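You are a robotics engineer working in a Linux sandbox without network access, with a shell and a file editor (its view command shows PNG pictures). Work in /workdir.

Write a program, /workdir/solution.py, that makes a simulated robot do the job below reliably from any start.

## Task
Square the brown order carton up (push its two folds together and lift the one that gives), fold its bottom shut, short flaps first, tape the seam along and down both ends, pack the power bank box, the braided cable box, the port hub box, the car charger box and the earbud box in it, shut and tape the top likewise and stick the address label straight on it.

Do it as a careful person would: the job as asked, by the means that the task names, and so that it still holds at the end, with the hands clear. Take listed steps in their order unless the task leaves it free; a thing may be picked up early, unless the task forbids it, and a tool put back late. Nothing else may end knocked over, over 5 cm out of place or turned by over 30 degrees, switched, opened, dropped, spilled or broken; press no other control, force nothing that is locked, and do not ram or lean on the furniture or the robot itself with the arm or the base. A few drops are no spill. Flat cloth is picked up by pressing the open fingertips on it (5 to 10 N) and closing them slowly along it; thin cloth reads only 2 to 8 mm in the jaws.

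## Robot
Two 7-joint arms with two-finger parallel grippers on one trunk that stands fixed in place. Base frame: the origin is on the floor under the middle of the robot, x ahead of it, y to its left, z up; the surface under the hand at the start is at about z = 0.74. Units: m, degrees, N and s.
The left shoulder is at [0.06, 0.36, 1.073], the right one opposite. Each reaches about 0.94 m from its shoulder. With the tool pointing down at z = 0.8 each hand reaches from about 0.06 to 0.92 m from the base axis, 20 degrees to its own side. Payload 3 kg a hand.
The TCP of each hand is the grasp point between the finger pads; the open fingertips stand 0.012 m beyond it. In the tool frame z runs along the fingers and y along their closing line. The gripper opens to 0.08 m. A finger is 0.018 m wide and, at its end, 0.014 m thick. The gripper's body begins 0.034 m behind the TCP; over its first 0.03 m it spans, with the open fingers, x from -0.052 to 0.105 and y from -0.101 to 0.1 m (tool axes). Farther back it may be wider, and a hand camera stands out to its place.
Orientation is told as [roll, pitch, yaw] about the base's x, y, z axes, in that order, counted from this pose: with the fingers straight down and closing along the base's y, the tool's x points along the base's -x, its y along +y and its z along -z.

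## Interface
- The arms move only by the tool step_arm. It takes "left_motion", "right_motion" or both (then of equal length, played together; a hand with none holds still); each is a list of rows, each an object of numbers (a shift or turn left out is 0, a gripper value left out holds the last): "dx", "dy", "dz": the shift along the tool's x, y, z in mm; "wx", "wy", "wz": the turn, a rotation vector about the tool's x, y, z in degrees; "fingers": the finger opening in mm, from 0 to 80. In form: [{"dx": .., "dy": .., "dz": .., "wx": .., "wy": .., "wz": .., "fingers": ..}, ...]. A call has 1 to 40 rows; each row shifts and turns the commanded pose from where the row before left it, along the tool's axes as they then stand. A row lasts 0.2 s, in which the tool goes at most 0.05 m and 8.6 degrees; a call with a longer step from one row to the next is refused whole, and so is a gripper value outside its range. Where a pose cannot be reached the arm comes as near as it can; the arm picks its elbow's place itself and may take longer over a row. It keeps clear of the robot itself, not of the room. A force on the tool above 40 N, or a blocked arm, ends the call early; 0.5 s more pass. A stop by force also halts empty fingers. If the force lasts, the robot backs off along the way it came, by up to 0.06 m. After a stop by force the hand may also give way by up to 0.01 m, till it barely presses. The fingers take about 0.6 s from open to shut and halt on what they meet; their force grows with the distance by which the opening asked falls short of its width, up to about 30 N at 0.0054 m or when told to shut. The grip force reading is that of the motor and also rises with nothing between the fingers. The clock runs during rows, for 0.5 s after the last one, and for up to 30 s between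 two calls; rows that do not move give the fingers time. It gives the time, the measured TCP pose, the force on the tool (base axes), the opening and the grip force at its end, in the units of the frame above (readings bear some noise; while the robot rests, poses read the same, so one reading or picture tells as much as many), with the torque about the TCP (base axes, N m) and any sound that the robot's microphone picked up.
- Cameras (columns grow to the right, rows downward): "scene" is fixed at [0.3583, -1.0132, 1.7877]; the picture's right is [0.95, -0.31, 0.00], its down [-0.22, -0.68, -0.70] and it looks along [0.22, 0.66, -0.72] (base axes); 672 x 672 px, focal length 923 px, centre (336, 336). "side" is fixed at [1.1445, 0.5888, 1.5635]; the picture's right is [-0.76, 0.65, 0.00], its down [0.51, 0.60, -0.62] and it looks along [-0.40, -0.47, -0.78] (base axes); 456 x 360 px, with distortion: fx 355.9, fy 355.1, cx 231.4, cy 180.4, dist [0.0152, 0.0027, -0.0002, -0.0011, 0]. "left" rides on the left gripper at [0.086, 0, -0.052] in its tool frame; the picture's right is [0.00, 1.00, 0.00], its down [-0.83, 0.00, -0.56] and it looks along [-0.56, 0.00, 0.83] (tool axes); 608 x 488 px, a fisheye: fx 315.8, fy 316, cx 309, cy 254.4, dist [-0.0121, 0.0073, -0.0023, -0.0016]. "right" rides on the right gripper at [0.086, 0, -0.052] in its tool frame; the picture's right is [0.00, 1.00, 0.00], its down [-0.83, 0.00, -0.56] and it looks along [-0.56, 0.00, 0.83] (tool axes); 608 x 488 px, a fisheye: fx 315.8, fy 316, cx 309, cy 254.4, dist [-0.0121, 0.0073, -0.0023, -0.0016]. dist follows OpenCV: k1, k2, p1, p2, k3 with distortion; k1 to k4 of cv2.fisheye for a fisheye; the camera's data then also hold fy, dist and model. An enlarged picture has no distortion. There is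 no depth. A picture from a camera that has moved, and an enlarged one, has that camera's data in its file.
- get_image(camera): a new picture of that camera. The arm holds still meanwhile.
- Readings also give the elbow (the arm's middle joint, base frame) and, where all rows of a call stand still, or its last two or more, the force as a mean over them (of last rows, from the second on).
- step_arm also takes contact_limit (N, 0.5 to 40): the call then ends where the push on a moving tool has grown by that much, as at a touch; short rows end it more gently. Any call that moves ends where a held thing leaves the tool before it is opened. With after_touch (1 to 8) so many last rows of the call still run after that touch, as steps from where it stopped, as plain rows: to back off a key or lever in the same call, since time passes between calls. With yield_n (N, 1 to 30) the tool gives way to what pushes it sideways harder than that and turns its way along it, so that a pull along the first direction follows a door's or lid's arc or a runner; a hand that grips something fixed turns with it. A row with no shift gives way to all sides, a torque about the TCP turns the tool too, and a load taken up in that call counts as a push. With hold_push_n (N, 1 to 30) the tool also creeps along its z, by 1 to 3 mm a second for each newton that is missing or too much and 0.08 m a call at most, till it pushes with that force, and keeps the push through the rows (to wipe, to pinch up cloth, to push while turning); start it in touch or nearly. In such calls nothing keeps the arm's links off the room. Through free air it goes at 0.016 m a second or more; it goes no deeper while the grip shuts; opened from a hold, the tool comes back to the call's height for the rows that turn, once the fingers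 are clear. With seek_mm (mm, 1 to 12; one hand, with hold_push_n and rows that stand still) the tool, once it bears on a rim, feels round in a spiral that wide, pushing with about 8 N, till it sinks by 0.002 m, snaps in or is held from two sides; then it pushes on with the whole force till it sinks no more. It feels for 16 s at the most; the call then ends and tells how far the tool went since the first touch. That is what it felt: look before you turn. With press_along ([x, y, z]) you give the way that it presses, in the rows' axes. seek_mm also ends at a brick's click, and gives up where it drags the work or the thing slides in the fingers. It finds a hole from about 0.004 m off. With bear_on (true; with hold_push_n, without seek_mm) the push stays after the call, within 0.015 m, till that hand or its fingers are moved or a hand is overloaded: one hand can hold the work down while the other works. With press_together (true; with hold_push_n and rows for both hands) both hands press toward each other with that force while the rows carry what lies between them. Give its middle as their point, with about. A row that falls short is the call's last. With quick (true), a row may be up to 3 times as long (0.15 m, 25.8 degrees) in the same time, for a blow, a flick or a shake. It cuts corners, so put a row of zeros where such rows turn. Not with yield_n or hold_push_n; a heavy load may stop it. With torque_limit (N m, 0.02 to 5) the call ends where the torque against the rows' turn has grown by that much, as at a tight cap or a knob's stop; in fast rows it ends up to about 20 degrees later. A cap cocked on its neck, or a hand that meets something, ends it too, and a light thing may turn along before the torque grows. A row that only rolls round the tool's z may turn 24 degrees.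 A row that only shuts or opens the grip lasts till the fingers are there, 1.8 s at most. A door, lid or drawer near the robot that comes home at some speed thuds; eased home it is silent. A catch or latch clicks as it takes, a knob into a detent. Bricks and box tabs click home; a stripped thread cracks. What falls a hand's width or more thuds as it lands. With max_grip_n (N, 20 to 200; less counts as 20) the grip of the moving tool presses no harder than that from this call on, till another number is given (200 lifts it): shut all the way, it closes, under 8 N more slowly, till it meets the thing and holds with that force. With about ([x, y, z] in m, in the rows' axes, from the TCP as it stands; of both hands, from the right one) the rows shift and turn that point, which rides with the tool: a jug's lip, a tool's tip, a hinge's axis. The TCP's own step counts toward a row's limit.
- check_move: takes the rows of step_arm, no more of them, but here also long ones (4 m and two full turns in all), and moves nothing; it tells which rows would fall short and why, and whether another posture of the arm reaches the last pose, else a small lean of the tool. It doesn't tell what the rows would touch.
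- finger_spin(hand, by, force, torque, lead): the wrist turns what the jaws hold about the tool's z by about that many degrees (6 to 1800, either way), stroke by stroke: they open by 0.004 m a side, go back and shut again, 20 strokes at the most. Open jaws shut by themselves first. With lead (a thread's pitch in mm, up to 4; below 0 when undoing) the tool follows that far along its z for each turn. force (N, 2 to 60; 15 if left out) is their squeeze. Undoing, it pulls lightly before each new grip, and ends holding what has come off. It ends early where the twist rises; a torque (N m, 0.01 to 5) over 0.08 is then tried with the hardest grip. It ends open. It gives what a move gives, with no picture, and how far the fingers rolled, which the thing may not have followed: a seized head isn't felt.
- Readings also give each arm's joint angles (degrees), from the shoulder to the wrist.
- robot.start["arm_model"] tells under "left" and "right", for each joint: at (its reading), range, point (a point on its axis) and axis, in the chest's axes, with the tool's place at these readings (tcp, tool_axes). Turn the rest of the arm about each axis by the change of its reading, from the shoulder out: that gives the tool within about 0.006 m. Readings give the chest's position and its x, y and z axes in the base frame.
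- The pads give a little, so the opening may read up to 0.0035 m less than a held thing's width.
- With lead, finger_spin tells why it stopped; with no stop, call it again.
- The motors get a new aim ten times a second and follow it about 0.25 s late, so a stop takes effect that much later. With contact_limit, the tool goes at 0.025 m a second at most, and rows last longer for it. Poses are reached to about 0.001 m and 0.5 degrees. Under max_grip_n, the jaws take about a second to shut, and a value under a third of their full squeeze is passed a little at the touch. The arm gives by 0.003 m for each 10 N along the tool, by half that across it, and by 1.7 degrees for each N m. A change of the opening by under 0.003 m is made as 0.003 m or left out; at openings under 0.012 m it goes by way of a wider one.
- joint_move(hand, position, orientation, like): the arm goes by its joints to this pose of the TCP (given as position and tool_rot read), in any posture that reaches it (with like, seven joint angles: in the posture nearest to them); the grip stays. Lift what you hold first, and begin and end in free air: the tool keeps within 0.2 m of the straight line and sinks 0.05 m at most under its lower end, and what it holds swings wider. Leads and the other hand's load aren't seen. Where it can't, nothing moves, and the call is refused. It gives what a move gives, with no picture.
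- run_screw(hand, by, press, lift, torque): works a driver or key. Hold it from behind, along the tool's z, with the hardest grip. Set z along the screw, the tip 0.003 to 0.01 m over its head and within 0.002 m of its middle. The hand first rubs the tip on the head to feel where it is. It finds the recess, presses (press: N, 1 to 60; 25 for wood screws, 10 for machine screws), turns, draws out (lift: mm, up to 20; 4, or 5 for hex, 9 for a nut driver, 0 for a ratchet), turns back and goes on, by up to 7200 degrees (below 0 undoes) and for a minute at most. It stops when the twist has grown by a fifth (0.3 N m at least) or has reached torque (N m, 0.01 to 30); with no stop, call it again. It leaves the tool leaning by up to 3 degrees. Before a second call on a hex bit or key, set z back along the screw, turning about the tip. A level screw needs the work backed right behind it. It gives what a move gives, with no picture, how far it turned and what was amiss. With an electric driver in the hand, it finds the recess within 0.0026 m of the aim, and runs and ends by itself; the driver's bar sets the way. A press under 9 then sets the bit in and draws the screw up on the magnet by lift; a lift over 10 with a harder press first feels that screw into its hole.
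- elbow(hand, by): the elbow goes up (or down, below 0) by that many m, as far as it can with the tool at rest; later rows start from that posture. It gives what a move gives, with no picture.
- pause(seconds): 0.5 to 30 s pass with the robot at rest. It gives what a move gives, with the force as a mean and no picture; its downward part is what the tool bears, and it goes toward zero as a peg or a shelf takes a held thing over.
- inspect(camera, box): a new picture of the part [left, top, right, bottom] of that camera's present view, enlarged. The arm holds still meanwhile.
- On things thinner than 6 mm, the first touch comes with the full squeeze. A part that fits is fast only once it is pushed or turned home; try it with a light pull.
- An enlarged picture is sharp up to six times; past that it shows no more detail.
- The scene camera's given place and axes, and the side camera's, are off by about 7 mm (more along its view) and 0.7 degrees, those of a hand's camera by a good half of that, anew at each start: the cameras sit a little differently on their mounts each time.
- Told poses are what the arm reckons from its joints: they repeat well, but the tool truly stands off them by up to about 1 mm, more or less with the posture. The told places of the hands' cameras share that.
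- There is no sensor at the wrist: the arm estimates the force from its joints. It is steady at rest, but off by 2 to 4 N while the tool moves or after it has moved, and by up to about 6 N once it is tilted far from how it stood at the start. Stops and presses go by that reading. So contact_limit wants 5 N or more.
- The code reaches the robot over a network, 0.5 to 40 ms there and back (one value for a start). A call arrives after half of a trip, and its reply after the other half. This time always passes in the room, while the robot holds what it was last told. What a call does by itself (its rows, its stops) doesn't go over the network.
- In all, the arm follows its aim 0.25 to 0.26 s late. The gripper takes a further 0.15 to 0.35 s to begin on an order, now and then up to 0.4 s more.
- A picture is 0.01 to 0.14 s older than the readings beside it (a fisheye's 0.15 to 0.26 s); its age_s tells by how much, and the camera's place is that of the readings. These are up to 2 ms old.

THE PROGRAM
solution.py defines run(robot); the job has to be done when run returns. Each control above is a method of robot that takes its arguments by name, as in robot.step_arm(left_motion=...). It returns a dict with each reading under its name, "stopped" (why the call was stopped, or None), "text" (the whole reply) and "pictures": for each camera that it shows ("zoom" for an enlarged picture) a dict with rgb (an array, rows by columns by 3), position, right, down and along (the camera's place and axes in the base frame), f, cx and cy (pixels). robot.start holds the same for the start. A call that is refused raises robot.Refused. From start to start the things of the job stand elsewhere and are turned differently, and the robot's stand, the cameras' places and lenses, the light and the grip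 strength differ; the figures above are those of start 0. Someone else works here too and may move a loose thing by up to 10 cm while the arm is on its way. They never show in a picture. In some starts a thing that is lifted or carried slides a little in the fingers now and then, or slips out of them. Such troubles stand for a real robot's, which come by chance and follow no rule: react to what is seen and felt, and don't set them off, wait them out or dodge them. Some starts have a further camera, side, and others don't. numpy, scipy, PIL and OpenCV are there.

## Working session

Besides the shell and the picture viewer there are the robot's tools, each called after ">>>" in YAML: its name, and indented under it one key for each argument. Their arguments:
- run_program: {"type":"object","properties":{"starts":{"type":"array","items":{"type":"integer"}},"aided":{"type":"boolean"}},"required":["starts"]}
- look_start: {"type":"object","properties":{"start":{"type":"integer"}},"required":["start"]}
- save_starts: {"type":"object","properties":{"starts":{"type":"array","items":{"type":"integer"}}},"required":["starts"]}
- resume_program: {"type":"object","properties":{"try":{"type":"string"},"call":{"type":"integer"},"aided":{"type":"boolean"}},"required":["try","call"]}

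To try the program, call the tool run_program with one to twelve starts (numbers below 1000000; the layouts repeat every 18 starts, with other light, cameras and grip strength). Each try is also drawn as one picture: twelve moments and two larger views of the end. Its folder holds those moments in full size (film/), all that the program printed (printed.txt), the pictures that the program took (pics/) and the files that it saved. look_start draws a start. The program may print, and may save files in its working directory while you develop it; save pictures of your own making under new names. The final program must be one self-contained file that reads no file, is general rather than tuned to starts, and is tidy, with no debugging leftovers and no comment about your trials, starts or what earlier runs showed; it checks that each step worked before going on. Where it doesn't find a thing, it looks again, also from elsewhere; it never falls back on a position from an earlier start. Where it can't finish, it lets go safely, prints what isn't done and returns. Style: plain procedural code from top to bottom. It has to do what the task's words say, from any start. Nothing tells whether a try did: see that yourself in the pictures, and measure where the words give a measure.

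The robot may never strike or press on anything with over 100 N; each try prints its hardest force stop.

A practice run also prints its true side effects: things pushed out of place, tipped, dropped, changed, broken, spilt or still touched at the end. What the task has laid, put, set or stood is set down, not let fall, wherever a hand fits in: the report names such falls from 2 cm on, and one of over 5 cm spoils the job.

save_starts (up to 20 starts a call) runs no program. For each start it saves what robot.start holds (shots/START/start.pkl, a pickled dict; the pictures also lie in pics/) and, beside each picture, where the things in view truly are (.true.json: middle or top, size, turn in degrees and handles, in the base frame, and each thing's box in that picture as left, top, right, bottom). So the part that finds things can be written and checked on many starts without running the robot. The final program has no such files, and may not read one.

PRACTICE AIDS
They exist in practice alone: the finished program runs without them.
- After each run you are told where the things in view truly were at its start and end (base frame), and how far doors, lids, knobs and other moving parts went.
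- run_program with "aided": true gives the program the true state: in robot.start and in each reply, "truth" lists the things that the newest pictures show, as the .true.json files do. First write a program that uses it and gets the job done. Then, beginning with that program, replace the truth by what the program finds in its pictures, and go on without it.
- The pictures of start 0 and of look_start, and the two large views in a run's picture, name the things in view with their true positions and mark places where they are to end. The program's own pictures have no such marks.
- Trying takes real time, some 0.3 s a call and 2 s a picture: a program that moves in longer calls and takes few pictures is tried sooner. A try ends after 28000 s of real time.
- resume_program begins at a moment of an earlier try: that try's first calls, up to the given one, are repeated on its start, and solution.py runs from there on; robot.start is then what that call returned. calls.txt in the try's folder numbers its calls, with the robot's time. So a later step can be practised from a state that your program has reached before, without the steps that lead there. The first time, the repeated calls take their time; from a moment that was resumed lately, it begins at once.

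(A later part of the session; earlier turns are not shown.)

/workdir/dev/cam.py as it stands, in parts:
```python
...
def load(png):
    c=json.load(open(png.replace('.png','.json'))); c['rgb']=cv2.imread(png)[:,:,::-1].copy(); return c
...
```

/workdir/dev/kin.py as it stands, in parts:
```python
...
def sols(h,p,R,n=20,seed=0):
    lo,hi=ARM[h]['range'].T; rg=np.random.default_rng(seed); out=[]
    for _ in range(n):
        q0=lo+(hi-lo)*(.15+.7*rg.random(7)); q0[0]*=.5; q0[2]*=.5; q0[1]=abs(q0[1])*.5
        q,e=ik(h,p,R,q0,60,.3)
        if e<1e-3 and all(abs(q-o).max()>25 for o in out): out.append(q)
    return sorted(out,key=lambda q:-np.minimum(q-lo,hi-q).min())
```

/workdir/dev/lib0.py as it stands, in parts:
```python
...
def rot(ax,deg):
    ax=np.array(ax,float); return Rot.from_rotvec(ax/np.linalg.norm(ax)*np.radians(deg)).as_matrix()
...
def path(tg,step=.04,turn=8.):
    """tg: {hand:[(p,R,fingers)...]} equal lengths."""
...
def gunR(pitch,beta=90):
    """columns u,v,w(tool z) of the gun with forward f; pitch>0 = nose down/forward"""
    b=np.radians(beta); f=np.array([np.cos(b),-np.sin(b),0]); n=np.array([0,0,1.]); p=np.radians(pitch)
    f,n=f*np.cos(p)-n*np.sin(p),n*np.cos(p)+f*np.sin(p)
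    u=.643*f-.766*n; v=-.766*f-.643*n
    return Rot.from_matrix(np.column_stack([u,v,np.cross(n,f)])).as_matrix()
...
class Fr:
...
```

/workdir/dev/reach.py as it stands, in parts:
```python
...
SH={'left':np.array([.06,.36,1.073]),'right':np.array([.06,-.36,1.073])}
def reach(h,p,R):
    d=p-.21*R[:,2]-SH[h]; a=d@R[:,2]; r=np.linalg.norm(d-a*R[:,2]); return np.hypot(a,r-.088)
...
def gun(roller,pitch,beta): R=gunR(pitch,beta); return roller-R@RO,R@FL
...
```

```bash
cd /workdir; cat > /tmp/t1.py <<'E'
import sys; sys.path.insert(0,'/workdir/dev')
from reach import *; import kin
for b in (45,52,60):
  F=Fr((.66,0),b); q=[-22,32,33,102,131,41,35]
  print(b)
  for u,z,pi in((.15,.875,55),(.15,.875,70),(.15,.875,85),(.145,.935,70),(.13,.945,40),(0,.945,35),(-.13,.945,30),(-.145,.935,0),(-.145,.9,-25),(-.145,.875,-35),(-.16,.87,10)):
    p,R=gun(F.p(u,0,z),pi,b); q,e=kin.ik('right',p,R,q,60,.1); print('  ',u,z,pi,p.round(3),round(reach('right',p,R),3),q.round().astype(int),round(e,4))
  for u in(0,-.04,-.08):
    for cam,lean in(((-1,0),(0,30)),((-1,0),(-15,30)),((0,1),(0,25)),((0,1),(-10,20)),((0,1),(0,10))):
      print('  L',u,cam,lean,round(reach('left',F.p(u,.07,.945),F.R(cam,lean)),3))
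E
python3 /tmp/t1.py
```

```text
45
   0.15 0.875 55 [ 0.815 -0.169  1.046] 0.555 [-30  42  48  97 118  35  37] 0.0
   0.15 0.875 70 [ 0.844 -0.198  1.02 ] 0.58 [-34  52  54  90 107  30  54] 0.0
   0.15 0.875 85 [ 0.868 -0.222  0.984] 0.605 [-33  59  53  83  99  31  72] 0.0
   0.145 0.935 70 [ 0.841 -0.195  1.08 ] 0.576 [-37  49  60  90 104  26  58] 0.0
   0.13 0.945 40 [ 0.767 -0.122  1.131] 0.522 [-37  33  61 103 126  28  20] 0.0
   0 0.945 35 [ 0.664 -0.018  1.133] 0.471 [-26  15  55 116 151  35   7] 0.0001
   -0.13 0.945 30 [0.56  0.085 1.134] 0.459 [126  29 -89 123 161  38  34] 0.0309
   -0.145 0.935 0 [0.483 0.163 1.098] 0.459 [132  96 -96 121 161  35  72] 0.0326
   -0.145 0.9 -25 [0.441 0.205 1.008] 0.462 [135  96 -87 113 161  22  49] 0.0573
   -0.145 0.875 -35 [0.429 0.217 0.954] 0.47 [135  96 -83 109 161  16  39] 0.0741
   -0.16 0.87 10 [0.494 0.152 1.047] 0.46 [131  96 -92 121 161  34  82] 0.0543
  L 0 (-1, 0) (0, 30) 0.679
  L 0 (-1, 0) (-15, 30) 0.629
  L 0 (0, 1) (0, 25) 0.672
  L 0 (0, 1) (-10, 20) 0.63
  L 0 (0, 1) (0, 10) 0.651
  L -0.04 (-1, 0) (0, 30) 0.645
  L -0.04 (-1, 0) (-15, 30) 0.594
  L -0.04 (0, 1) (0, 25) 0.637
  L -0.04 (0, 1) (-10, 20) 0.594
  L -0.04 (0, 1) (0, 10) 0.614
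  L -0.08 (-1, 0) (0, 30) 0.61
  L -0.08 (-1, 0) (-15, 30) 0.56
  L -0.08 (0, 1) (0, 25) 0.602
  L -0.08 (0, 1) (-10, 20) 0.559
  L -0.08 (0, 1) (0, 10) 0.578
52
   0.15 0.875 55 [ 0.793 -0.187  1.046] 0.526 [-31  35  46 104 133  37  29] 0.0
   0.15 0.875 70 [ 0.819 -0.219  1.02 ] 0.547 [-39  47  55  98 123  31  41] 0.0
   0.15 0.875 85 [ 0.839 -0.246  0.984] 0.568 [-41  57  58  92 114  29  56] 0.0
   0.145 0.935 70 [ 0.816 -0.216  1.08 ] 0.543 [-43  45  62  97 122  25  43] 0.0
   0.13 0.945 40 [ 0.752 -0.134  1.131] 0.503 [-34  23  54 108 142  31  14] 0.0
   0 0.945 35 [ 0.662 -0.018  1.133] 0.475 [ 93  18 -68 119 161  41  27] 0.0048
   -0.13 0.945 30 [0.572 0.097 1.134] 0.475 [119  96 -99 119 161  39 102] 0.0227
   -0.145 0.935 0 [0.504 0.183 1.098] 0.479 [126  96 -94 111 161  23  74] 0.0192
   -0.145 0.9 -25 [0.467 0.23  1.008] 0.494 [127  96 -86 100 161  10  50] 0.0414
   -0.145 0.875 -35 [0.457 0.243 0.954] 0.505 [125  96 -82  94 161   4  40] 0.0575
   -0.16 0.87 10 [0.513 0.171 1.047] 0.478 [126  96 -90 111 161  22  84] 0.0405
  L 0 (-1, 0) (0, 30) 0.699
  L 0 (-1, 0) (-15, 30) 0.651
  L 0 (0, 1) (0, 25) 0.69
  L 0 (0, 1) (-10, 20) 0.647
  L 0 (0, 1) (0, 10) 0.662
  L -0.04 (-1, 0) (0, 30) 0.667
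  L -0.04 (-1, 0) (-15, 30) 0.619
  L -0.04 (0, 1) (0, 25) 0.657
  L -0.04 (0, 1) (-10, 20) 0.614
  L -0.04 (0, 1) (0, 10) 0.628
  L -0.08 (-1, 0) (0, 30) 0.635
  L -0.08 (-1, 0) (-15, 30) 0.588
  L -0.08 (0, 1) (0, 25) 0.625
  L -0.08 (0, 1) (-10, 20) 0.582
  L -0.08 (0, 1) (0, 10) 0.594
60
   0.15 0.875 55 [ 0.766 -0.203  1.046] 0.497 [-30  27  42 113 148  41  21] 0.0
   0.15 0.875 70 [ 0.787 -0.239  1.02 ] 0.511 [-40  38  51 108 141  38  31] 0.0
   0.15 0.875 85 [ 0.803 -0.268  0.984] 0.527 [-46  50  57 103 133  34  42] 0.0
   0.145 0.935 70 [ 0.784 -0.235  1.08 ] 0.508 [-45  34  58 107 142  32  34] 0.0
   0.13 0.945 40 [ 0.732 -0.145  1.131] 0.485 [-28  15  46 114 157  34   8] 0.0001
   0 0.945 35 [ 0.659 -0.019  1.133] 0.48 [111  71 -95 121 161  43  81] 0.0376
   -0.13 0.945 30 [0.586 0.108 1.134] 0.484 [116  96 -97 111 161  26 104] 0.0078
   -0.145 0.935 0 [0.531 0.203 1.098] 0.507 [118  96 -93  98 161  10  75] 0.0016
   -0.145 0.9 -25 [0.501 0.255 1.008] 0.532 [116  96 -86  83 161  -4  50] 0.022
   -0.145 0.875 -35 [0.493 0.269 0.954] 0.546 [112  96 -81  75 161 -10  39] 0.0384
   -0.16 0.87 10 [0.539 0.19  1.047] 0.503 [118  96 -89  98 161   9  85] 0.0227
  L 0 (-1, 0) (0, 30) 0.721
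  L 0 (-1, 0) (-15, 30) 0.675
  L 0 (0, 1) (0, 25) 0.709
  L 0 (0, 1) (-10, 20) 0.667
  L 0 (0, 1) (0, 10) 0.675
  L -0.04 (-1, 0) (0, 30) 0.691
  L -0.04 (-1, 0) (-15, 30) 0.647
  L -0.04 (0, 1) (0, 25) 0.679
  L -0.04 (0, 1) (-10, 20) 0.637
  L -0.04 (0, 1) (0, 10) 0.644
  L -0.08 (-1, 0) (0, 30) 0.663
  L -0.08 (-1, 0) (-15, 30) 0.619
  L -0.08 (0, 1) (0, 25) 0.65
  L -0.08 (0, 1) (-10, 20) 0.608
  L -0.08 (0, 1) (0, 10) 0.613
```

```bash
cd /workdir; cat > /tmp/t2.py <<'E'
import sys; sys.path.insert(0,'/workdir/dev')
from reach import *; import kin
print(kin.ARM['right']['range'])
P=[(.15,.875,60),(.145,.935,60),(.13,.945,40),(.06,.945,35),(0,.945,35),(-.06,.945,35),(-.13,.945,30),(-.145,.935,0),(-.145,.9,-25),(-.145,.875,-30),(-.16,.87,5)]
def track(F,b,q,c):
    out=[];prev=P[0]
    for w in P:
        for k in range(1,4):
            u,z,pi=np.array(prev)+(np.array(w)-prev)*k/3
            p,R=gun(F.p(u,0,z),pi,b); q,e=kin.ik('right',p,R,q,25,c)
            if e>2e-3: return None
        prev=w; out.append(q)
    return np.array(out)
lo,hi=kin.ARM['right']['range'].T
for b in (30,40,53,65,80,95):
    F=Fr((.66,0),b); print('beta',b)
    for q in kin.sols('right',*gun(F.p(.15,0,.875),60,b),n=30):
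        for c in (0,.05):
            o=track(F,b,q,c)
            if o is not None: print('  ',c,o[0].round().astype(int),o[4].round().astype(int),o[-2].round().astype(int),o[-1].round().astype(int),'margin',np.minimum(o-lo,hi-o).min().round()); break
        else: print('   no',q.round().astype(int))
E
time python3 /tmp/t2.py
```

```text
[[-164.  164.]
 [ -99.   99.]
 [-164.  164.]
 [   6.  174.]
 [-164.  164.]
 [ -33.  179.]
 [-209.  119.]]
beta 30
   no [-16  51  36  77  92  44  67]
beta 40
   no [-23  44  40  89 108  39  53]
beta 53
   no [-37  40  53 103 131  34  29]
   no [-14  29  24 105 136  45  41]
   no [ -46   77   69  106  -42  -30 -196]
   no [ 134  -77 -111  106  -42  -30 -196]
beta 65
   no [-32  25  42 117 155  43  22]
   no [  3  18   5 118 157  49  34]
beta 80
beta 95
   no [ -76  -22   94  141 -151   48   23]
   no [  44    1  -26  144 -153   57    5]
   no [   2    1   15  144 -153   58    5]
   no [ -25    1   42  144 -153   58    4]
real	0m4.153s
user	0m4.233s
sys	0m0.068s
```

```bash
cd /workdir; cat > dev/swv.py <<'E'
import sys; sys.path.insert(0,'/workdir/dev')
from reach import *; import kin
def swivel(h,q):
    x,S,P,A=kin.fk(h,q); s=SH[h]; w=x-.21*S[:,2]; e=P[3]-A[3]*((P[3]-s)@A[3]); d=(w-s)/np.linalg.norm(w-s)
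    up=Z-d*d[2]; up/=np.linalg.norm(up); out=np.cross(d,up)*(1 if h=='right' else -1)
    return np.degrees(np.arctan2((e-s)@out,(e-s)@up))
def ikw(h,p,R,sw,q0):
    q=np.array(q0,float)
    for k in range(40):
        x,S,P,A=kin.fk(h,q); s0=swivel(h,q)
        e=np.r_[p-x,.3*Rot.from_matrix(R@S.T).as_rotvec(),.3*np.radians((sw-s0+180)%360-180)]
        g=np.array([(swivel(h,q+.1*np.eye(7)[i])-s0)/.1 for i in range(7)])
        J=np.r_[np.cross(A,x-P).T,.3*A.T,.3*g[None]]
        d=np.linalg.solve(J.T@J+1e-5*np.eye(7),J.T@e); d*=min(1,.4/(abs(d).max()+1e-9)); q=q+np.degrees(d)
        if np.linalg.norm(e)<3e-4: break
    return q,np.linalg.norm(e)
def wrap(q):
    q=(q+180)%360-180
    if q[6]>130: q[6]-=360
    return q
E
cat > /tmp/t2.py <<'E'
import sys; sys.path.insert(0,'/workdir/dev')
from swv import *
P=[(.15,.875,60),(.13,.945,40),(.06,.945,35),(0,.945,35),(-.06,.945,35),(-.13,.945,30),(-.145,.935,0),(-.145,.875,-30),(-.16,.87,5)]
b=float(sys.argv[1]); F=Fr((.66,0),b)
for sw in(-60,-30,0,30,60,80,100):
    q=np.array([-37,40,53,103,131,34,29.]); o=[]
    p,R=gun(F.p(.15,0,.875),60,b)
    for s in np.linspace(swivel('right',q),sw,6): q,e=ikw('right',p,R,s,q)
    prev=P[0]
    for w in P:
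        for k in range(1,4):
            u,z,pi=np.array(prev)+(np.array(w)-prev)*k/3
            q,e=ikw('right',*gun(F.p(u,0,z),pi,b),sw,q)
        prev=w; o.append(q.copy())
    print(sw); print(np.array(o).round().astype(int).T)
E
time python3 /tmp/t2.py 53
```

```text
-60
[[ 69  86  99 107 114 121 125 122 123]
 [ 63  59  59  59  59  59  62  70  64]
 [-74 -86 -89 -90 -90 -89 -84 -73 -79]
 [111 117 121 122 121 117 110 106 112]
 [166 161 164 167 170 176 193 218 200]
 [ 73  64  56  50  43  33  23  25  27]
 [ 86  72  65  64  62  52  10 -37  10]]
-30
[[ 51  77  93 102 109 117 117 108 112]
 [ 38  31  30  30  30  31  34  44  37]
 [-51 -69 -76 -79 -80 -79 -70 -52 -63]
 [109 115 119 120 120 117 113 110 115]
 [151 151 158 164 171 183 203 217 205]
 [ 64  53  48  43  39  33  31  41  37]
 [ 66  49  40  36  31  17 -27 -63 -22]]
0
[[  1   5  14  22  32  47  60  65  59]
 [ 27  14  10   8   7   7  13  29  18]
 [  7  11   9   7   3  -5  -8  -5  -5]
 [106 111 116 118 119 118 117 114 118]
 [139 144 157 166 175 189 204 210 203]
 [ 49  39  37  36  36  36  42  56  48]
 [ 46  26  12   6  -1 -17 -57 -85 -49]]
30
[[ -40  -46  -46  -44  -41  -32  -12   16   -4]
 [  43   35   32   31   30   30   31   40   34]
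 [  57   71   76   78   80   80   70   47   61]
 [ 102  106  113  116  119  120  120  116  121]
 [ 130  145  162  172  181  192  200  198  196]
 [  31   24   28   31   35   41   52   66   57]
 [  26   -2  -20  -28  -35  -49  -83 -107  -74]]
60
[[ -51  -52  -51  -49  -45  -37  -21   -3  -18]
 [  69   62   60   59   59   59   60   65   61]
 [  80   86   87   88   89   90   85   69   78]
 [  96  101  110  115  119  122  121  117  122]
 [ 130  161  175  181  186  191  193  184  187]
 [  12   12   22   29   36   46   60   71   63]
 [   1  -43  -60  -65  -69  -78 -108 -130  -98]]
80
[[ -51  -52  -51  -49  -44  -36  -22   -9  -21]
 [  86   78   78   78   78   79   79   84   81]
 [  89   90   92   93   93   94   90   77   84]
 [  89   99  110  116  120  123  122  117  122]
 [ 146  183  186  187  188  189  186  175  180]
 [   2   10   22   30   39   50   63   71   64]
 [ -31  -81  -89  -90  -91  -96 -124 -145 -114]]
100
[[ -50  -52  -50  -47  -43  -34  -21  -12  -22]
 [  99   95   96   97   98   98   99  103  101]
 [  90   95   97   97   98   98   95   83   89]
 [  86  102  112  117  121  123  122  117  122]
 [ 193  203  196  192  190  187  179  165  173]
 [  -2   14   25   33   41   52   64   68   63]
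 [ -93 -117 -116 -113 -111 -114 -140 -160 -131]]
real	0m1.360s
user	0m1.429s
sys	0m0.099s
```

```bash
cd /workdir; cat > /tmp/t2.py <<'E'
import sys; sys.path.insert(0,'/workdir/dev')
from swv import *
def gunl(x,pi,b,lam):
    p,R=gun(x,pi,b); Rg=gunR(pi,b); return p,rot(Rg[:,1],lam)@R
P=[(.15,.875,55),(.13,.945,40),(0,.945,35),(-.13,.945,30),(-.145,.935,0),(-.145,.875,-20),(-.16,.87,5)]
for lam in(0,-15):
 for c in((.66,0),(.66,-.06),(.68,-.06)):
  for b in(15,25,35,45):
    F=Fr(c,b); res=[]
    for sw in(0,30):
        q=np.array([-16,51,36,77,92,44,67.]); o=[]
        p,R=gunl(F.p(.15,0,.875),55,b,lam); r0=reach('right',p,R)
        for s in np.linspace(swivel('right',q),sw,3): q,e=ikw('right',p,R,s,q)
        prev=P[0]
        for w in P:
            for k in range(1,3):
                u,z,pi=np.array(prev)+(np.array(w)-prev)*k/2
                q,e=ikw('right',*gunl(F.p(u,0,z),pi,b,lam),sw,q)
            prev=w; o.append(q.copy())
        o=np.array(o); res.append((o[:,4].round().astype(int).tolist(),int(o[:,3].max()),int(o[:,6].min()),int(o[:,6].max())))
    print(lam,c,b,round(r0,3),res)
E
time python3 /tmp/t2.py
```

```text
0 (0.66, 0) 15 0.689 [([92, 99, 110, 122, 136, 145, 138], 152, -46, 78), ([60, 71, 91, 113, 133, 140, 133], 148, -67, 81)]
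0 (0.66, 0) 25 0.643 [([104, 108, 121, 137, 154, 164, 156], 144, -52, 67), ([75, 83, 109, 136, 157, 159, 154], 142, -78, 68)]
0 (0.66, 0) 35 0.598 [([116, 119, 135, 154, 173, 181, 173], 135, -60, 58), ([93, 101, 131, 160, 176, 175, 172], 135, -87, 52)]
0 (0.66, 0) 45 0.555 [([129, 132, 151, 174, 191, 196, 190], 125, -68, 48), ([115, 125, 155, 179, 191, 189, 186], 126, -93, 34)]
0 (0.66, -0.06) 15 0.682 [([93, 97, 106, 116, 128, 138, 130], 159, -44, 77), ([61, 70, 87, 105, 124, 131, 124], 155, -63, 80)]
0 (0.66, -0.06) 25 0.637 [([102, 105, 116, 131, 147, 158, 149], 153, -50, 68), ([74, 80, 102, 127, 149, 152, 147], 150, -75, 69)]
0 (0.66, -0.06) 35 0.591 [([112, 115, 129, 147, 166, 175, 167], 144, -57, 59), ([89, 96, 122, 151, 170, 170, 166], 144, -84, 55)]
0 (0.66, -0.06) 45 0.547 [([124, 126, 144, 166, 185, 191, 184], 135, -65, 51), ([107, 116, 146, 172, 186, 184, 181], 135, -91, 40)]
0 (0.68, -0.06) 15 0.702 [([87, 96, 105, 115, 126, 136, 128], 156, -43, 82), ([54, 67, 85, 103, 121, 129, 122], 153, -61, 86)]
0 (0.68, -0.06) 25 0.657 [([99, 103, 115, 129, 145, 155, 147], 150, -49, 71), ([70, 78, 100, 125, 146, 150, 144], 147, -74, 73)]
0 (0.68, -0.06) 35 0.611 [([110, 113, 128, 146, 164, 173, 165], 142, -56, 62), ([85, 93, 120, 149, 167, 168, 163], 141, -83, 59)]
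0 (0.68, -0.06) 45 0.566 [([122, 125, 142, 164, 182, 189, 182], 132, -64, 52), ([104, 113, 143, 170, 184, 182, 179], 133, -90, 42)]
-15 (0.66, 0) 15 0.683 [([112, 115, 121, 128, 128, 128, 130], 148, -43, 68), ([81, 88, 102, 116, 118, 117, 118], 145, -56, 66)]
-15 (0.66, 0) 25 0.64 [([122, 123, 131, 142, 144, 146, 146], 144, -47, 57), ([96, 100, 116, 132, 136, 136, 135], 140, -67, 51)]
-15 (0.66, 0) 35 0.597 [([133, 132, 143, 156, 160, 161, 162], 137, -52, 47), ([112, 115, 132, 149, 153, 152, 152], 134, -75, 37)]
-15 (0.66, 0) 45 0.555 [([144, 143, 156, 171, 174, 176, 176], 129, -58, 38), ([128, 131, 148, 164, 168, 166, 166], 128, -83, 22)]
-15 (0.66, -0.06) 15 0.675 [([111, 112, 117, 122, 121, 120, 122], 154, -43, 68), ([81, 86, 98, 109, 110, 109, 110], 152, -53, 67)]
-15 (0.66, -0.06) 25 0.633 [([119, 119, 126, 136, 138, 139, 140], 151, -46, 58), ([93, 96, 111, 126, 129, 129, 129], 148, -64, 54)]
-15 (0.66, -0.06) 35 0.589 [([128, 128, 137, 150, 154, 156, 156], 145, -51, 50), ([107, 109, 125, 143, 147, 146, 146], 142, -73, 40)]
-15 (0.66, -0.06) 45 0.546 [([138, 138, 150, 165, 169, 171, 171], 138, -57, 41), ([122, 124, 141, 159, 163, 161, 161], 136, -81, 27)]
-15 (0.68, -0.06) 15 0.695 [([108, 112, 116, 122, 120, 119, 121], 151, -42, 72), ([75, 84, 96, 108, 108, 107, 109], 149, -51, 72)]
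-15 (0.68, -0.06) 25 0.652 [([118, 118, 126, 135, 136, 137, 138], 148, -45, 61), ([90, 94, 109, 124, 127, 127, 127], 145, -62, 57)]
-15 (0.68, -0.06) 35 0.609 [([128, 127, 137, 149, 152, 154, 154], 142, -50, 51), ([105, 108, 124, 141, 145, 144, 144], 139, -72, 43)]
-15 (0.68, -0.06) 45 0.566 [([138, 137, 149, 164, 167, 169, 169], 135, -56, 43), ([120, 123, 140, 157, 161, 159, 159], 134, -80, 29)]
real	0m4.215s
user	0m4.259s
sys	0m0.063s
```

```bash
cd /workdir
for r in 027 028 029 030 032 035 036 038; do echo "== $r"; sed -n '/^def main/,$p' runs/${r}_start11/solution.py; done; cat dev/e_open.py
```

```text
== 027
== 028
== 029
== 030
== 032
def main(robot):
    init(robot); G['q']=1
    for b in (45,49,53):
        F=Fr((.675-(b-45)/8*.005,0),b)
        go({'left':(F.p(-.06,.092,1.008 if b<53 else 1.002),F.R((-1,0))),'right':(F.p(.0966,-.092,1.008 if b<53 else 1.002),F.R((1,0),(20,0)))},step=.01)
    go({'left':(None,None,30),'right':(None,None,30)})
    go({h:(pose(h)[0]+[0,0,.05],None) for h in('left','right')}); carton()
    up=lambda x,d: (x[0]+[0,0,d],x[1],0)
    a,b=short(F,-1,-15,.07,0),short(F,1,-15,.07,0)
    go({'left':[up(a,.04)],'right':[up(b,.04)]})
    xs=[(-15,.07,0),(0,.07,0),(15,.07,5),(30,.065,10),(45,.06),(60,.05),(70,.047),(78,.045)]
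    go({'left':[short(F,-1,*x) for x in xs],'right':[short(F,1,*x) for x in xs]},step=.01); carton()
    xs=[(60,.05),(40,.06),(20,.08,10),(10,.11,5)]
    go({'left':[short(F,-1,*x) for x in xs],'right':[short(F,1,*x) for x in xs]},step=.02); carton()
    R=F.R((0,-1))
    go({'right':(F.p(.15,-.2,1.06),R),'left':(F.p(0,.02,1.04),R)})
    go({'left':(F.p(0,.02,.93),R)},step=.015); carton()
    go({'left':(F.p(0,.02,.90),R)},step=.01); carton()
    go({'left':(F.p(0,.02,.888),R)},step=.005); carton()
    call('pause',seconds=10)
    go({'left':(F.p(0,.02,1.04),R)},step=.02); carton()
== 035
def main(robot):
    init(robot)
    F=Fr((.67,0),53)
    def sp(s,phi,r,lean,op=50):
        R=F.R((-s,0),(0,s*lean)); a=np.radians(phi); n=np.array([np.cos(a),-np.sin(a)]); t=np.array([np.sin(a),np.cos(a)])
        c=np.array([.09,.934])+r*t
        y=R[:,1]*np.sign(R[:,1]@F.w)*s
        return F.p(0,s*c[0],c[1])+R@[0,0,-.012]+y*op/2000,R,op
    def two(*x): return {'left':sp(1,*x),'right':sp(-1,*x)}
    def seq(xs,**k):
        w=[two(*x) for x in xs]; go({h:[x[h] for x in w] for h in w[0]},**k)
    w=two(-12,.065,8,70); go({h:(x[0]+[0,0,.04],x[1],70) for h,x in w.items()})
    seq([(-12,.065,8,70)],step=.02)
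    for xs in ([(0,.065,8,60),(15,.065,5)],[(30,.065,0)],[(45,.065,-5)],[(60,.065,-10)],[(75,.065,-10)]): seq(xs,step=.01)
    call('pause',seconds=3)
    seq([(50,.065,-5),(25,.075,0),(15,.11,0)],step=.02); carton()
    up=lambda x,d: (x[0]+[0,0,d],x[1],0)
    a,b=short(F,-1,-15,.07,0),short(F,1,-15,.07,0)
    go({'left':[up(a,.04)],'right':[up(b,.04)]})
    xs=[(-15,.07,0),(0,.07,0),(15,.07,5),(30,.065,10),(45,.06),(60,.05),(70,.047),(78,.045)]
    go({'left':[short(F,-1,*x) for x in xs],'right':[short(F,1,*x) for x in xs]},step=.01); carton()
    xs=[(60,.05),(40,.06),(20,.08,10),(10,.11,5)]
    go({'left':[short(F,-1,*x) for x in xs],'right':[short(F,1,*x) for x in xs]},step=.02); carton()
    R=F.R((0,-1))
    go({'right':(F.p(.15,-.2,1.06),R),'left':(F.p(0,.02,1.04),R)})
    go({'left':[(F.p(0,.02,.93),R),(F.p(0,.02,.89),R)]},step=.01)
    call('pause',seconds=10)
    go({'left':(F.p(0,.02,1.02),R)},step=.02); carton()
== 036
def main(robot):
    init(robot)
    F=Fr((.667,.004),53)
    R0_=F.R((0,-1)); RH=rot(F.u,-35)@rot(F.w,-16)@R0_
    go({'left':(F.p(.028,.015,1.01),RH,80)})
    go({'left':[(F.p(.028,.015,.96),RH,80),(F.p(.028,.015,.929),RH,80)]},step=.01)
    def fr(phi,r,lean):
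        R=F.R((0,-1),(0,-lean)); return longf(F,-1,.01,phi,r,R,[-.009 if phi+lean<90 else .009,0,.012])
    a=fr(-55,.078,75)
    go({'right':[(a[0]-.03*F.w+[0,0,.0],a[1],0),a]},step=.02)
    for p in (-35,-20,-5,10,25,40,55):
        go({'right':[fr(p,.078,70)]},step=.005)
    carton()
== 038
def main(robot):
    init(robot)
    F=Fr((.668,.008),53)
    def fr(phi,r,lean,u=.01): return onflap(F,-1,u,phi,r,F.R((0,-1),(0,-lean)))
    go({'right':[fr(60,.07,65),fr(68,.07,60)]},step=.005)
    p,R=pose('left'); go({'left':(p+.02*F.w+[0,0,.09],None)},step=.02)
    go({'right':[fr(80,.07,55),fr(90,.07,55),fr(96,.07,55)]},step=.005); carton()
    def bk(phi,r,lean): return onflap(F,1,-.035,phi,r,F.R((-1,0),(0,lean)))
    a=bk(-50,.07,-20)
    go({'left':[(F.p(-.035,.1,1.06),F.R((-1,0)),0),(F.p(-.035,.185,1.03),a[1]),(F.p(-.035,.185,a[0][2]),a[1]),a]},step=.02)
    for x in ((-35,.07,-15),(-15,.07,-10),(5,.07,-5),(25,.07,0),(45,.068,5),(65,.068,10),(80,.068,15),(93,.068,20)):
        go({'left':[bk(*x)]},step=.008)
    call('pause',seconds=10); carton()
    go({'left':[bk(60,.07,5),bk(35,.09,0)],'right':[fr(60,.07,45),fr(35,.09,45)]},step=.02); carton()
    go({'right':(F.p(.1,-.22,1.05),F.R((0,-1))),'left':(F.p(-.06,0,1.04),F.R((-1,0)),80)})
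    go({'left':[(F.p(-.06,0,.98),None),(F.p(-.06,0,.943),None)]},step=.01); carton()
def run(robot):
    init(robot); G['q']=1
    RL,RR=rpy(0,0,-90),rpy(0,0,90)
    go({'left':[([.73,.24,.85],RL,60),([.73,.238,.77],RL)],'right':[([.73,-.24,.85],RR,60),([.73,-.238,.77],RR)]},tag='a')
    zl=zr=.7535
    go({'left':([.73,.233,zl],RL),'right':([.73,-.233,zr],RR)},step=.01)
    def both(a,d,sh=0,ro=0,th=0):
        ar,r=np.radians(a),np.radians(ro)
        B=np.array([.73,-.04-sh,.7437]); A=B+.26*np.array([0,np.cos(r),np.sin(r)]); C=B+.18*np.array([0,-np.cos(ar-r),np.sin(ar-r)])
        u=(C-A)/np.linalg.norm(C-A); R=rot([1,0,0],-th)
        o=.004*np.sin(ar/2)
        return {'left':(A+(d-o)*u*[1,1,ro>0]+R@[0,.009,.0098],R@RL),'right':(C-(d-o)*u*[1,1,ro>0]+[0,-.009,.0035],RR)}
    def seq(xs,**k):
        w=[both(*x) for x in xs]; go({h:[x[h] for x in w] for h in w[0]},**k)
    seq(((2,.017),(6,.017),(12,.012),(20,.007),(30,.005),(40,.004)),step=.006)
    seq(((42,.004,.08),(55,.004,.10,3,20),(70,.004,.10,8,30),(80,.004,.1,12,35),(90,.004,.1,16,40),(100,.004,.1,20,45),(110,.004,.1,25,50),(120,.004,.1,30,52)),step=.01,turn=3)
    seq(((110,.002,.1,25,50),(100,.002,.1,20,45),(90,.002,.1,14,40),(80,.002,.1,9,35),(70,.002,.1,5,28),(60,.002,.1,2,20),(50,0,.1,1,15),(38,-.01,.1,1,10)),step=.01,turn=3)
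    pl,pr=pose('left')[0],pose('right')[0]
    go({'left':[(pl+[0,.01,.05],RL),([.6,.15,1.0],RL)],'right':[(pr+[0,-.02,.03],RR),([.65,-.35,1.05],RR)]})
    pic('scene'); log(ang(),walls())
    RH=rot([0,1,0],-90)@RL
    go({'left':([.53,-.052,.868],RH,50)})
    pic('scene'); pic('left')
    go({'left':([.608,-.052,.868],RH,50)},step=.02)
    grip('left',0); pic('scene')
    go({'left':([.608,-.052,.90],RH)},step=.01)
    go({'left':([.608,-.0,.97],RH)},step=.02); pic('scene')
    go({'left':([.70,.05,1.04],rot([0,1,0],-45)@RL)},step=.02,turn=5); pic('scene')
    go({'left':([.80,.05,1.04],RL)},step=.02,turn=5); pic('scene'); log(ang(),walls())
    go({'left':([.80,.05,1.001],RL)},step=.01); pic('scene'); log(ang(),walls())
```

```bash
cd /workdir; for r in 027 028 029 030; do echo "== $r"; awk '/^def run\(robot\):/{n=NR} {a[NR]=$0} END{for(i=n;i<=NR;i++)print a[i]}' runs/${r}_start11/solution.py; done; grep -v '^    [lr] ' runs/027_start11/log.txt | cut -c1-170; cat runs/035_start11/log.txt | grep -v '^    [lr] ' | cut -c1-170
```

```text
== 027
def run(robot):
    init(robot); G['q']=1
    RL,RR=rpy(0,0,-90),rpy(0,0,90)
    go({'left':[([.73,.24,.85],RL,60),([.73,.238,.77],RL)],'right':[([.73,-.24,.85],RR,60),([.73,-.238,.77],RR)]},tag='a')
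    zl=zr=.7535
    go({'left':([.73,.233,zl],RL),'right':([.73,-.233,zr],RR)},step=.01)
    def both(a,d,sh=0,ro=0,th=0):
        ar,r=np.radians(a),np.radians(ro)
        B=np.array([.73,-.04-sh,.7437]); A=B+.26*np.array([0,np.cos(r),np.sin(r)]); C=B+.18*np.array([0,-np.cos(ar-r),np.sin(ar-r)])
        u=(C-A)/np.linalg.norm(C-A); R=rot([1,0,0],-th)
        o=.004*np.sin(ar/2)
        return {'left':(A+(d-o)*u*[1,1,ro>0]+R@[0,.009,.0098],R@RL),'right':(C-(d-o)*u*[1,1,ro>0]+[0,-.009,.0035],RR)}
    def seq(xs,**k):
        w=[both(*x) for x in xs]; go({h:[x[h] for x in w] for h in w[0]},**k); look_truth('   ')
    seq(((2,.017),(6,.017),(12,.012),(20,.007),(30,.005),(40,.004)),step=.006)
    seq(((42,.004,.08),(55,.004,.10,3,20),(70,.004,.10,8,30),(80,.004,.1,12,35),(90,.004,.1,16,40),(100,.004,.1,20,45),(110,.004,.1,25,50),(120,.004,.1,30,52)),step=.01,turn=3)
    seq(((127,.004,.1,33,54),(133,.004,.1,35,55)),step=.01,turn=3)
    seq(((120,.002,.1,30,52),(110,.002,.1,25,50),(100,.002,.1,20,45)),step=.01,turn=3)
    seq(((95,.002,.1,10,40),(90,.002,.1,2,35),(85,.0,.1,0,30)),step=.01,turn=3)
    seq(((70,-.01,.1,0,30),),step=.01,turn=3)
    pl,pr=pose('left')[0],pose('right')[0]
    go({'left':[(pl+[0,.02,.05],None),([.6,.2,1.05],RL)],'right':[(pr+[0,-.02,.03],RR),([.65,-.35,1.05],RR)]})
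    pic('scene'); log(ang(),walls())
== 028
def run(robot):
    init(robot); G['q']=1
    RL=rpy(0,0,-90); RH=rot([0,1,0],-90)@RL
    F=Fr((.675,0),45)
    go({'left':([.53,.05,1.0],rot([0,1,0],-45)@RL,50)})
    go({'left':([.53,-.052,.901],RH,50)})
    go({'left':([.611,-.052,.901],RH,50)},step=.02)
    grip('left',0); carton()
    go({'left':([.611,-.052,.93],RH)},step=.01)
    go({'left':([.611,-.0,.98],RH)},step=.02)
    go({'left':([.68,.05,1.05],rot([0,1,0],-45)@RL)},step=.02,turn=5)
    go({'left':([.72,.08,1.05],RL)},step=.02,turn=5); carton()
    R=F.R((-1,0))
    go({'left':(F.p(-.06,.092,1.04),R)},step=.02,turn=5); carton()
    go({'left':(F.p(-.06,.092,1.001),R)},step=.01); carton()
    go({'right':(F.p(.05,-.09,1.07),F.R((1,0),(20,0)),60)}); carton()
== 029
def run(robot):
    init(robot); G['q']=1
    RL=rpy(0,0,-90); RH=rot([0,1,0],-90)@RL
    F=Fr((.675,0),45)
    go({'left':([.68,.05,1.09],rot([0,1,0],-45)@RL)},step=.02,turn=5)
    go({'left':([.72,.08,1.08],RL)},step=.02,turn=5); carton()
    R=F.R((-1,0))
    go({'left':(F.p(-.06,.092,1.04),R)},step=.02,turn=5); carton()
    go({'left':(F.p(-.06,.092,1.003),R)},step=.01); carton()
    go({'right':(F.p(.05,-.09,1.07),F.R((1,0),(20,0)),60)}); carton()
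== 030
def run(robot):
    init(robot); G['q']=1
    F=Fr((.675,0),45)
    RR=F.R((1,0),(20,0)); RL=F.R((-1,0))
    go({'right':(F.p(.05,-.085,1.004),RR)},step=.02); grip('right',0); carton()
    def sh(a,z=1.004):
        a=np.radians(a); d=.18*(np.cos(np.radians(75))-np.cos(a)); e=max(0,d-.0466)/2
        return {'left':(F.p(-.06-e,.092,z),RL),'right':(F.p(.05+d-e,.092-.184*np.sin(a),z),RR)}
    def seq(xs,**k):
        w=[sh(*x) for x in xs]; go({h:[x[h] for x in w] for h in w[0]},**k)
    seq([(75,1.01),(90,1.01),(105,1.01),(120,1.01),(133,1.01)],step=.015); call('pause',seconds=30); carton()
    seq([(120,1.01),(105,1.01),(90,1.01),(90,1.002)],step=.015); carton()
    go({'left':(None,None,30),'right':(None,None,30)}); call('pause',seconds=1); carton()
    go({h:(pose(h)[0]+[0,0,.05],None) for h in('left','right')}); carton()
#1 [a] t=3.7 stop=None bB=0.0 bT=0.0 bW=178.0 lB=0.0 lT=0.0 lW=2.0 rB=-0.0 C=[0.73, 0.09, 0.742] y-90.0 t0
#2 [] t=4.8 stop=None bB=0.0 bT=0.0 bW=178.0 fT=0.0 lB=0.0 lT=0.0 lW=2.0 rB=-0.0 C=[0.73, 0.09, 0.742] y-90.0 t0
#3 [] t=10.9 stop=None bT=0.0 bW=139.6 fB=0.0 fT=0.0 lB=0.0 lT=0.0 lW=40.4 rB=-0.0 C=[0.73, 0.09, 0.742] y-90.0 t0
    bB=0.0 bT=0.0 bW=139.6 fB=0.0 fT=0.0 lB=0.0 lT=0.0 lW=40.4 rB=-0.0
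#5 [] t=17.6 stop=None bB=0.0 bT=0.0 bW=58.2 fB=0.1 fT=0.0 lB=0.0 lT=0.0 lW=121.8 rB=-0.0
    bB=0.0 bT=0.0 bW=58.2 fT=0.0 lB=0.0 lT=0.0 lW=121.8 rB=-0.0 rW=121.8
#7 [] t=18.9 stop=None bB=0.0 bT=0.0 bW=45.0 fT=0.0 lB=0.0 lT=0.0 lW=135.0 rB=-0.0 rW=135.0
    bB=0.0 bT=0.0 bW=45.0 lB=0.0 lT=0.0 lW=135.0 rB=-0.0 rT=-0.0 rW=135.0
#9 [] t=21.3 stop=None bB=0.0 bT=0.0 bW=78.9 lB=0.0 lT=0.0 lW=101.1 rB=-0.0 rT=-0.0 rW=101.1
    bB=0.0 bT=0.0 bW=78.9 fT=0.0 lB=0.0 lT=0.0 lW=101.1 rB=-0.0 C=[0.73, -0.018, 0.785] y-90.0 t20
#11 [] t=24.0 stop=None bB=0.1 bT=0.1 bW=91.2 fT=0.0 lB=0.0 lT=0.0 lW=88.8 rB=-0.0 C=[0.73, -0.021, 0.742] y-90.0 t0
    bB=0.1 bT=0.1 bW=91.2 fB=0.0 fT=0.0 lB=0.0 lT=0.0 lW=88.8 rB=-0.0
#13 [] t=25.8 stop=None bB=0.1 bT=0.1 bW=109.0 fB=0.0 fT=0.0 lB=0.0 lT=0.0 lW=71.0 rB=-0.0
    bB=0.1 bT=0.1 bW=109.0 fT=0.0 lB=0.0 lT=0.0 lW=71.0 rB=-0.0 C=[0.73, -0.021, 0.742] y-90.0 t0
#15 [] t=28.4 stop=None bB=0.1 bT=0.1 bW=120.4 lB=0.0 lW=59.6 rB=-0.0 C=[0.73, -0.021, 0.742] y-90.0 t0
bB=0.1 bT=0.1 bW=120.4 lB=0.0 lT=0.0 lW=59.6 rB=-0.0 {'back wall': [0.73, -0.112, 0.901], 'left wall': [0.73, 0.065, 0.822]}
#1 [] t=91.9 stop=None bB=-0.0 bW=89.8 fB=-0.3 fT=1.4 lB=0.0 lW=90.2 rB=-1.5 rW=90.2 C=[0.598, -0.055, 0.881] y-53.0 t90
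#2 [] t=93.0 stop=None bB=-0.0 bW=89.8 fB=-0.3 fT=1.4 lB=0.0 lW=90.2 rB=-1.5 rW=90.2 C=[0.598, -0.055, 0.881] y-53.0 t90
#3 [] t=94.1 stop=None bB=-12.2 bW=90.4 fB=-11.8 fT=1.3 lB=0.0 lW=89.6 rB=-1.5 rW=89.6 C=[0.596, -0.057, 0.882] y-53.0 t90
#4 [] t=95.0 stop=None bB=-26.1 bT=0.5 bW=90.5 fB=-24.4 fT=1.2 lB=0.0 lW=89.5 rB=-1.4 C=[0.596, -0.057, 0.881] y-52.0 t90
#5 [] t=95.9 stop=None bB=-40.7 bT=0.9 bW=90.5 fB=-39.4 fT=0.7 lB=0.0 lW=89.5 rB=-1.4 C=[0.596, -0.056, 0.881] y-53.0 t90
#6 [] t=96.8 stop=None bB=-55.2 bT=1.3 bW=90.5 fB=-54.9 fT=0.3 lB=0.0 lW=89.5 rB=-1.4 C=[0.597, -0.056, 0.881] y-53.0 t90
#7 [] t=97.7 stop=None bB=-70.5 bT=1.1 bW=90.5 fB=-71.8 fT=0.5 lB=0.0 lW=89.5 rB=-1.4 C=[0.597, -0.056, 0.881] y-53.0 t90
#9 [] t=102.9 stop=None bB=-38.6 bW=90.8 fB=-39.3 fT=0.5 lB=0.0 lW=89.2 rB=-1.4 rW=89.2 C=[0.597, -0.056, 0.881] y-52.0 t90
C bB=-38.6 bW=90.8 fB=-39.3 fT=0.5 lB=0.0 lW=89.2 rB=-1.4 rW=89.2 C=[0.597, -0.056, 0.881] y-52.0 t90 
#11 [] t=106.0 stop=None bB=-38.6 bW=90.8 fB=-39.3 lB=0.0 lW=89.2 rB=-1.4 rT=-0.0 rW=89.2 C=[0.597, -0.056, 0.881] y-52.0 t90
#12 [] t=110.0 stop=None bB=-38.5 bW=91.0 fB=-39.3 lB=71.3 lW=89.0 rB=72.2 rT=-0.0 rW=89.0 C=[0.596, -0.055, 0.881] y-52.0 t90
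C bB=-38.5 bW=91.0 fB=-39.3 lB=71.3 lW=89.0 rB=72.2 rT=-0.0 rW=89.0 C=[0.596, -0.055, 0.881] y-52.0 t90 
#14 [] t=112.1 stop=None bB=-38.5 bW=91.2 fB=-39.2 lB=34.1 lW=88.8 rB=34.4 rT=-0.0 rW=88.8 C=[0.595, -0.055, 0.881] y-52.0 t90
C bB=-38.5 bW=91.2 fB=-39.2 lB=34.1 lW=88.8 rB=34.4 rT=-0.0 rW=88.8 C=[0.595, -0.055, 0.881] y-52.0 t90 
#16 [] t=113.8 stop=None bB=-38.5 bT=0.9 bW=91.2 fB=-39.2 lB=34.1 lW=88.8 rB=34.4 rW=88.8 C=[0.595, -0.055, 0.881] y-52.0 t90
#17 [] t=117.3 stop=None bB=-38.2 bT=1.4 bW=92.1 fT=0.5 lB=90.4 lW=87.9 rB=90.1 rW=87.9 C=[0.593, -0.051, 0.881] y-52.0 t90
#19 [] t=129.7 stop=None bB=-38.2 bT=1.4 bW=92.1 fB=-39.0 lB=53.3 lW=87.9 rB=53.0 rW=87.9 C=[0.593, -0.05, 0.881] y-52.0 t90
C bB=-38.2 bT=1.4 bW=92.1 fB=-39.0 lB=53.3 lW=87.9 rB=53.0 rW=87.9 C=[0.593, -0.05, 0.881] y-52.0 t90 
```

```bash
cd /workdir; python3 - <<'E'
import json,pickle,numpy as np
for s in range(18):
    st=pickle.load(open(f'shots/{s}/start.pkl','rb'))
    T={}
    for c in('scene','side','left','right'):
        try: t=json.load(open(f'shots/{s}/pics/000_{c}.true.json'))
        except: continue
        t=t['things'] if isinstance(t,dict) else t
        for x in t: T[x['name']]=x
    if s==11: print(list(T)); print(T['brown order carton']); print(T['brown order carton back wall']); print(T.get('brown order carton inside')); print(T['address label'])
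    f=lambda n:(T[n]['centre'],T[n]['yaw']) if n in T else None
    print(s,st['chest position'],f('brown order carton'),f('port hub box'),f('red tape gun'),f('address label'),f('earbud box'),np.round(st['pictures']['scene']['position'],2),'side' in st['pictures'],st['left_position'],st['right_position'])
E
```

```text
0 [0.0001, 0.0002, 1.0729] ([0.676, 0.099, 0.742], -82.0) ([0.827, -0.249, 0.754], -11.0) None ([0.817, -0.425, 0.815], -60.0) ([0.653, 0.289, 0.759], 13.0) [ 0.36 -1.01  1.79] True [0.4581, 0.294, 1.0024] [0.6623, -0.1479, 1.0526]
1 [-0.0, 0.0001, 1.073] ([0.66, 0.108, 0.742], -90.0) ([0.882, -0.192, 0.754], 2.0) ([0.625, -0.444, 0.769], 96.0) ([0.868, -0.394, 0.815], -105.0) ([0.694, 0.288, 0.759], -1.0) [ 0.15 -0.73  2.13] True [0.3171, 0.692, 1.0044] [0.4092, -0.5931, 1.0203]
2 [0.0, -0.0, 1.073] ([0.707, 0.053, 0.742], -83.0) ([0.905, -0.258, 0.754], 9.0) ([0.627, -0.424, 0.769], 90.0) ([0.899, -0.394, 0.815], -120.0) ([0.63, 0.263, 0.759], 26.0) [ 0.35 -1.01  1.99] True [0.3349, 0.6775, 1.0176] [0.3965, -0.611, 1.0729]
3 [0.0001, 0.0001, 1.073] ([0.696, 0.085, 0.742], -87.0) ([0.779, -0.251, 0.754], -1.0) ([0.635, -0.422, 0.769], 90.0) ([0.784, -0.434, 0.815], -105.0) ([0.647, 0.268, 0.759], 9.0) [0.6  0.79 1.5 ] True [0.5521, 0.2684, 1.0378] [0.5586, -0.2014, 1.0541]
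4 [0.0001, 0.0001, 1.073] ([0.686, 0.094, 0.742], -92.0) ([0.813, -0.274, 0.754], -25.0) ([0.647, -0.437, 0.769], 82.0) ([0.886, -0.409, 0.815], -81.0) ([0.69, 0.284, 0.759], -3.0) [1.1  0.5  1.65] True [0.4974, 0.351, 1.0474] [0.6604, -0.1718, 1.0065]
5 [-0.0001, 0.0001, 1.0732] ([0.726, 0.101, 0.742], -93.0) ([0.921, -0.282, 0.754], 7.0) ([0.625, -0.395, 0.769], 90.0) ([0.856, -0.418, 0.815], -123.0) ([0.659, 0.284, 0.759], -2.0) [ 0.11 -0.64  2.05] True [0.5762, 0.379, 1.0371] [0.4046, -0.5997, 0.9941]
6 [-0.0, 0.0002, 1.073] ([0.693, 0.073, 0.742], -85.0) ([0.92, -0.217, 0.754], 22.0) None ([0.799, -0.39, 0.815], -97.0) ([0.637, 0.266, 0.759], 8.0) [ 0.2  -0.6   1.46] True [0.549, 0.2732, 1.0439] [0.6242, -0.1267, 1.0514]
7 [0.0001, 0.0001, 1.0731] ([0.689, 0.075, 0.742], -79.0) ([0.799, -0.305, 0.754], 9.0) ([0.649, -0.419, 0.769], 86.0) ([0.937, -0.423, 0.815], -88.0) ([0.69, 0.272, 0.759], -2.0) [0.84 0.66 1.6 ] True [0.5687, 0.3174, 1.0748] [0.4943, -0.1802, 1.0885]
8 [0.0, 0.0001, 1.073] ([0.679, 0.08, 0.742], -76.0) ([0.806, -0.29, 0.754], -18.0) ([0.652, -0.403, 0.769], 97.0) ([0.929, -0.37, 0.815], -106.0) ([0.65, 0.287, 0.759], -28.0) [0.58 0.79 1.46] True [0.5146, 0.3028, 0.9927] [0.4925, -0.1762, 1.0438]
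9 [-0.0001, 0.0, 1.0729] ([0.66, 0.099, 0.742], -83.0) ([0.898, -0.252, 0.754], 18.0) ([0.652, -0.458, 0.769], 88.0) ([0.938, -0.393, 0.815], -76.0) ([0.657, 0.294, 0.759], 16.0) [0.46 0.79 1.48] True [0.4578, 0.3324, 1.0854] [0.4065, -0.5967, 1.0003]
10 [-0.0, -0.0, 1.073] ([0.692, 0.07, 0.742], -98.0) ([0.883, -0.16, 0.754], -7.0) None ([0.797, -0.447, 0.815], -111.0) ([0.686, 0.273, 0.759], -19.0) [ 0.98 -0.7   1.57] True [0.5365, 0.2473, 1.0232] [0.5307, -0.1948, 1.0073]
['brown order carton', 'power bank box', 'brown order carton inside', 'braided cable box', 'port hub box', 'car charger box', 'earbud box', 'address label', 'brown order carton left bottom flap', 'brown order carton back bottom flap', 'brown order carton right bottom flap', 'brown order carton front bottom flap', 'brown order carton back wall', 'brown order carton left wall', 'brown order carton back top flap', 'red tape gun']
{'name': 'brown order carton', 'centre': [0.73, 0.09, 0.742], 'size': [0.26, 0.101, 0.004], 'yaw': -90.0, 'tilt': 0, 'foot_top_z': [0.74, 0.743]}
{'name': 'brown order carton back wall', 'centre': [0.73, -0.09, 0.752], 'moves': 'turns', 'axis': [-1.0, 0.0, 0.0], 'pivot': [0.73, -0.22, 0.75], 'now': 178.0, 'shut_open': [90.0, 0.0], 'box': [229, 224, 412, 282]}
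{'name': 'brown order carton inside', 'top': [0.685, 0.09, 0.833], 'size': [0.248, 0.168], 'yaw': -90.0}
{'name': 'address label', 'centre': [0.815, -0.405, 0.815], 'size': [0.076, 0.114, 0.0], 'yaw': -90.0, 'tilt': 0, 'foot_top_z': [0.814, 0.816], 'box': [102, 291, 161, 343]}
11 [0.0001, -0.0, 1.073] ([0.73, 0.09, 0.742], -90.0) ([0.81, -0.28, 0.754], 1.0) ([0.646, -0.416, 0.769], 92.0) ([0.815, -0.405, 0.815], -90.0) ([0.685, 0.285, 0.759], 2.0) [0.57 0.54 1.64] True [0.4745, 0.2787, 1.0152] [0.5461, -0.1077, 1.0886]
12 [0.0, 0.0, 1.073] ([0.73, 0.09, 0.742], -90.0) ([0.81, -0.28, 0.754], 1.0) ([0.646, -0.417, 0.769], 92.0) ([0.815, -0.405, 0.815], -90.0) ([0.685, 0.285, 0.759], 2.0) [ 0.21 -0.98  1.59] True [0.6004, 0.2883, 1.0624] [0.6455, -0.188, 1.0811]
13 [-0.0, -0.0002, 1.0731] ([0.73, 0.09, 0.742], -90.0) ([0.81, -0.28, 0.754], 1.0) ([0.646, -0.417, 0.769], 92.0) ([0.815, -0.405, 0.815], -90.0) ([0.685, 0.285, 0.759], 2.0) [-0.08 -1.16  1.86] True [0.5932, 0.3606, 0.9943] [0.6466, -0.2138, 1.0675]
14 [0.0002, 0.0001, 1.073] ([0.73, 0.09, 0.742], -90.0) ([0.81, -0.28, 0.754], 1.0) None ([0.815, -0.405, 0.815], -90.0) ([0.685, 0.285, 0.759], 2.0) [ 0.22 -0.65  1.37] True [0.5938, 0.3186, 1.0383] [0.5994, -0.1317, 1.0098]
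15 [-0.0001, 0.0, 1.073] ([0.73, 0.09, 0.742], -90.0) ([0.81, -0.28, 0.754], 1.0) None ([0.815, -0.405, 0.815], -90.0) ([0.685, 0.285, 0.759], 2.0) [ 0.18 -0.56  1.45] True [0.5659, 0.3523, 1.0811] [0.5523, -0.1093, 1.0643]
16 [-0.0, -0.0002, 1.0729] ([0.73, 0.09, 0.742], -90.0) ([0.81, -0.28, 0.754], 1.0) None ([0.815, -0.405, 0.815], -90.0) ([0.685, 0.285, 0.759], 2.0) [-0.03 -0.83  1.56] True [0.5682, 0.3155, 1.0481] [0.6299, -0.1176, 0.9967]
17 [0.0001, 0.0001, 1.073] ([0.73, 0.09, 0.742], -90.0) ([0.81, -0.28, 0.754], 1.0) ([0.646, -0.417, 0.769], 92.0) ([0.815, -0.405, 0.815], -90.0) ([0.685, 0.285, 0.759], 2.0) [0.58 0.52 1.66] True [0.5637, 0.2937, 1.089] [0.6477, -0.1968, 1.0685]
```

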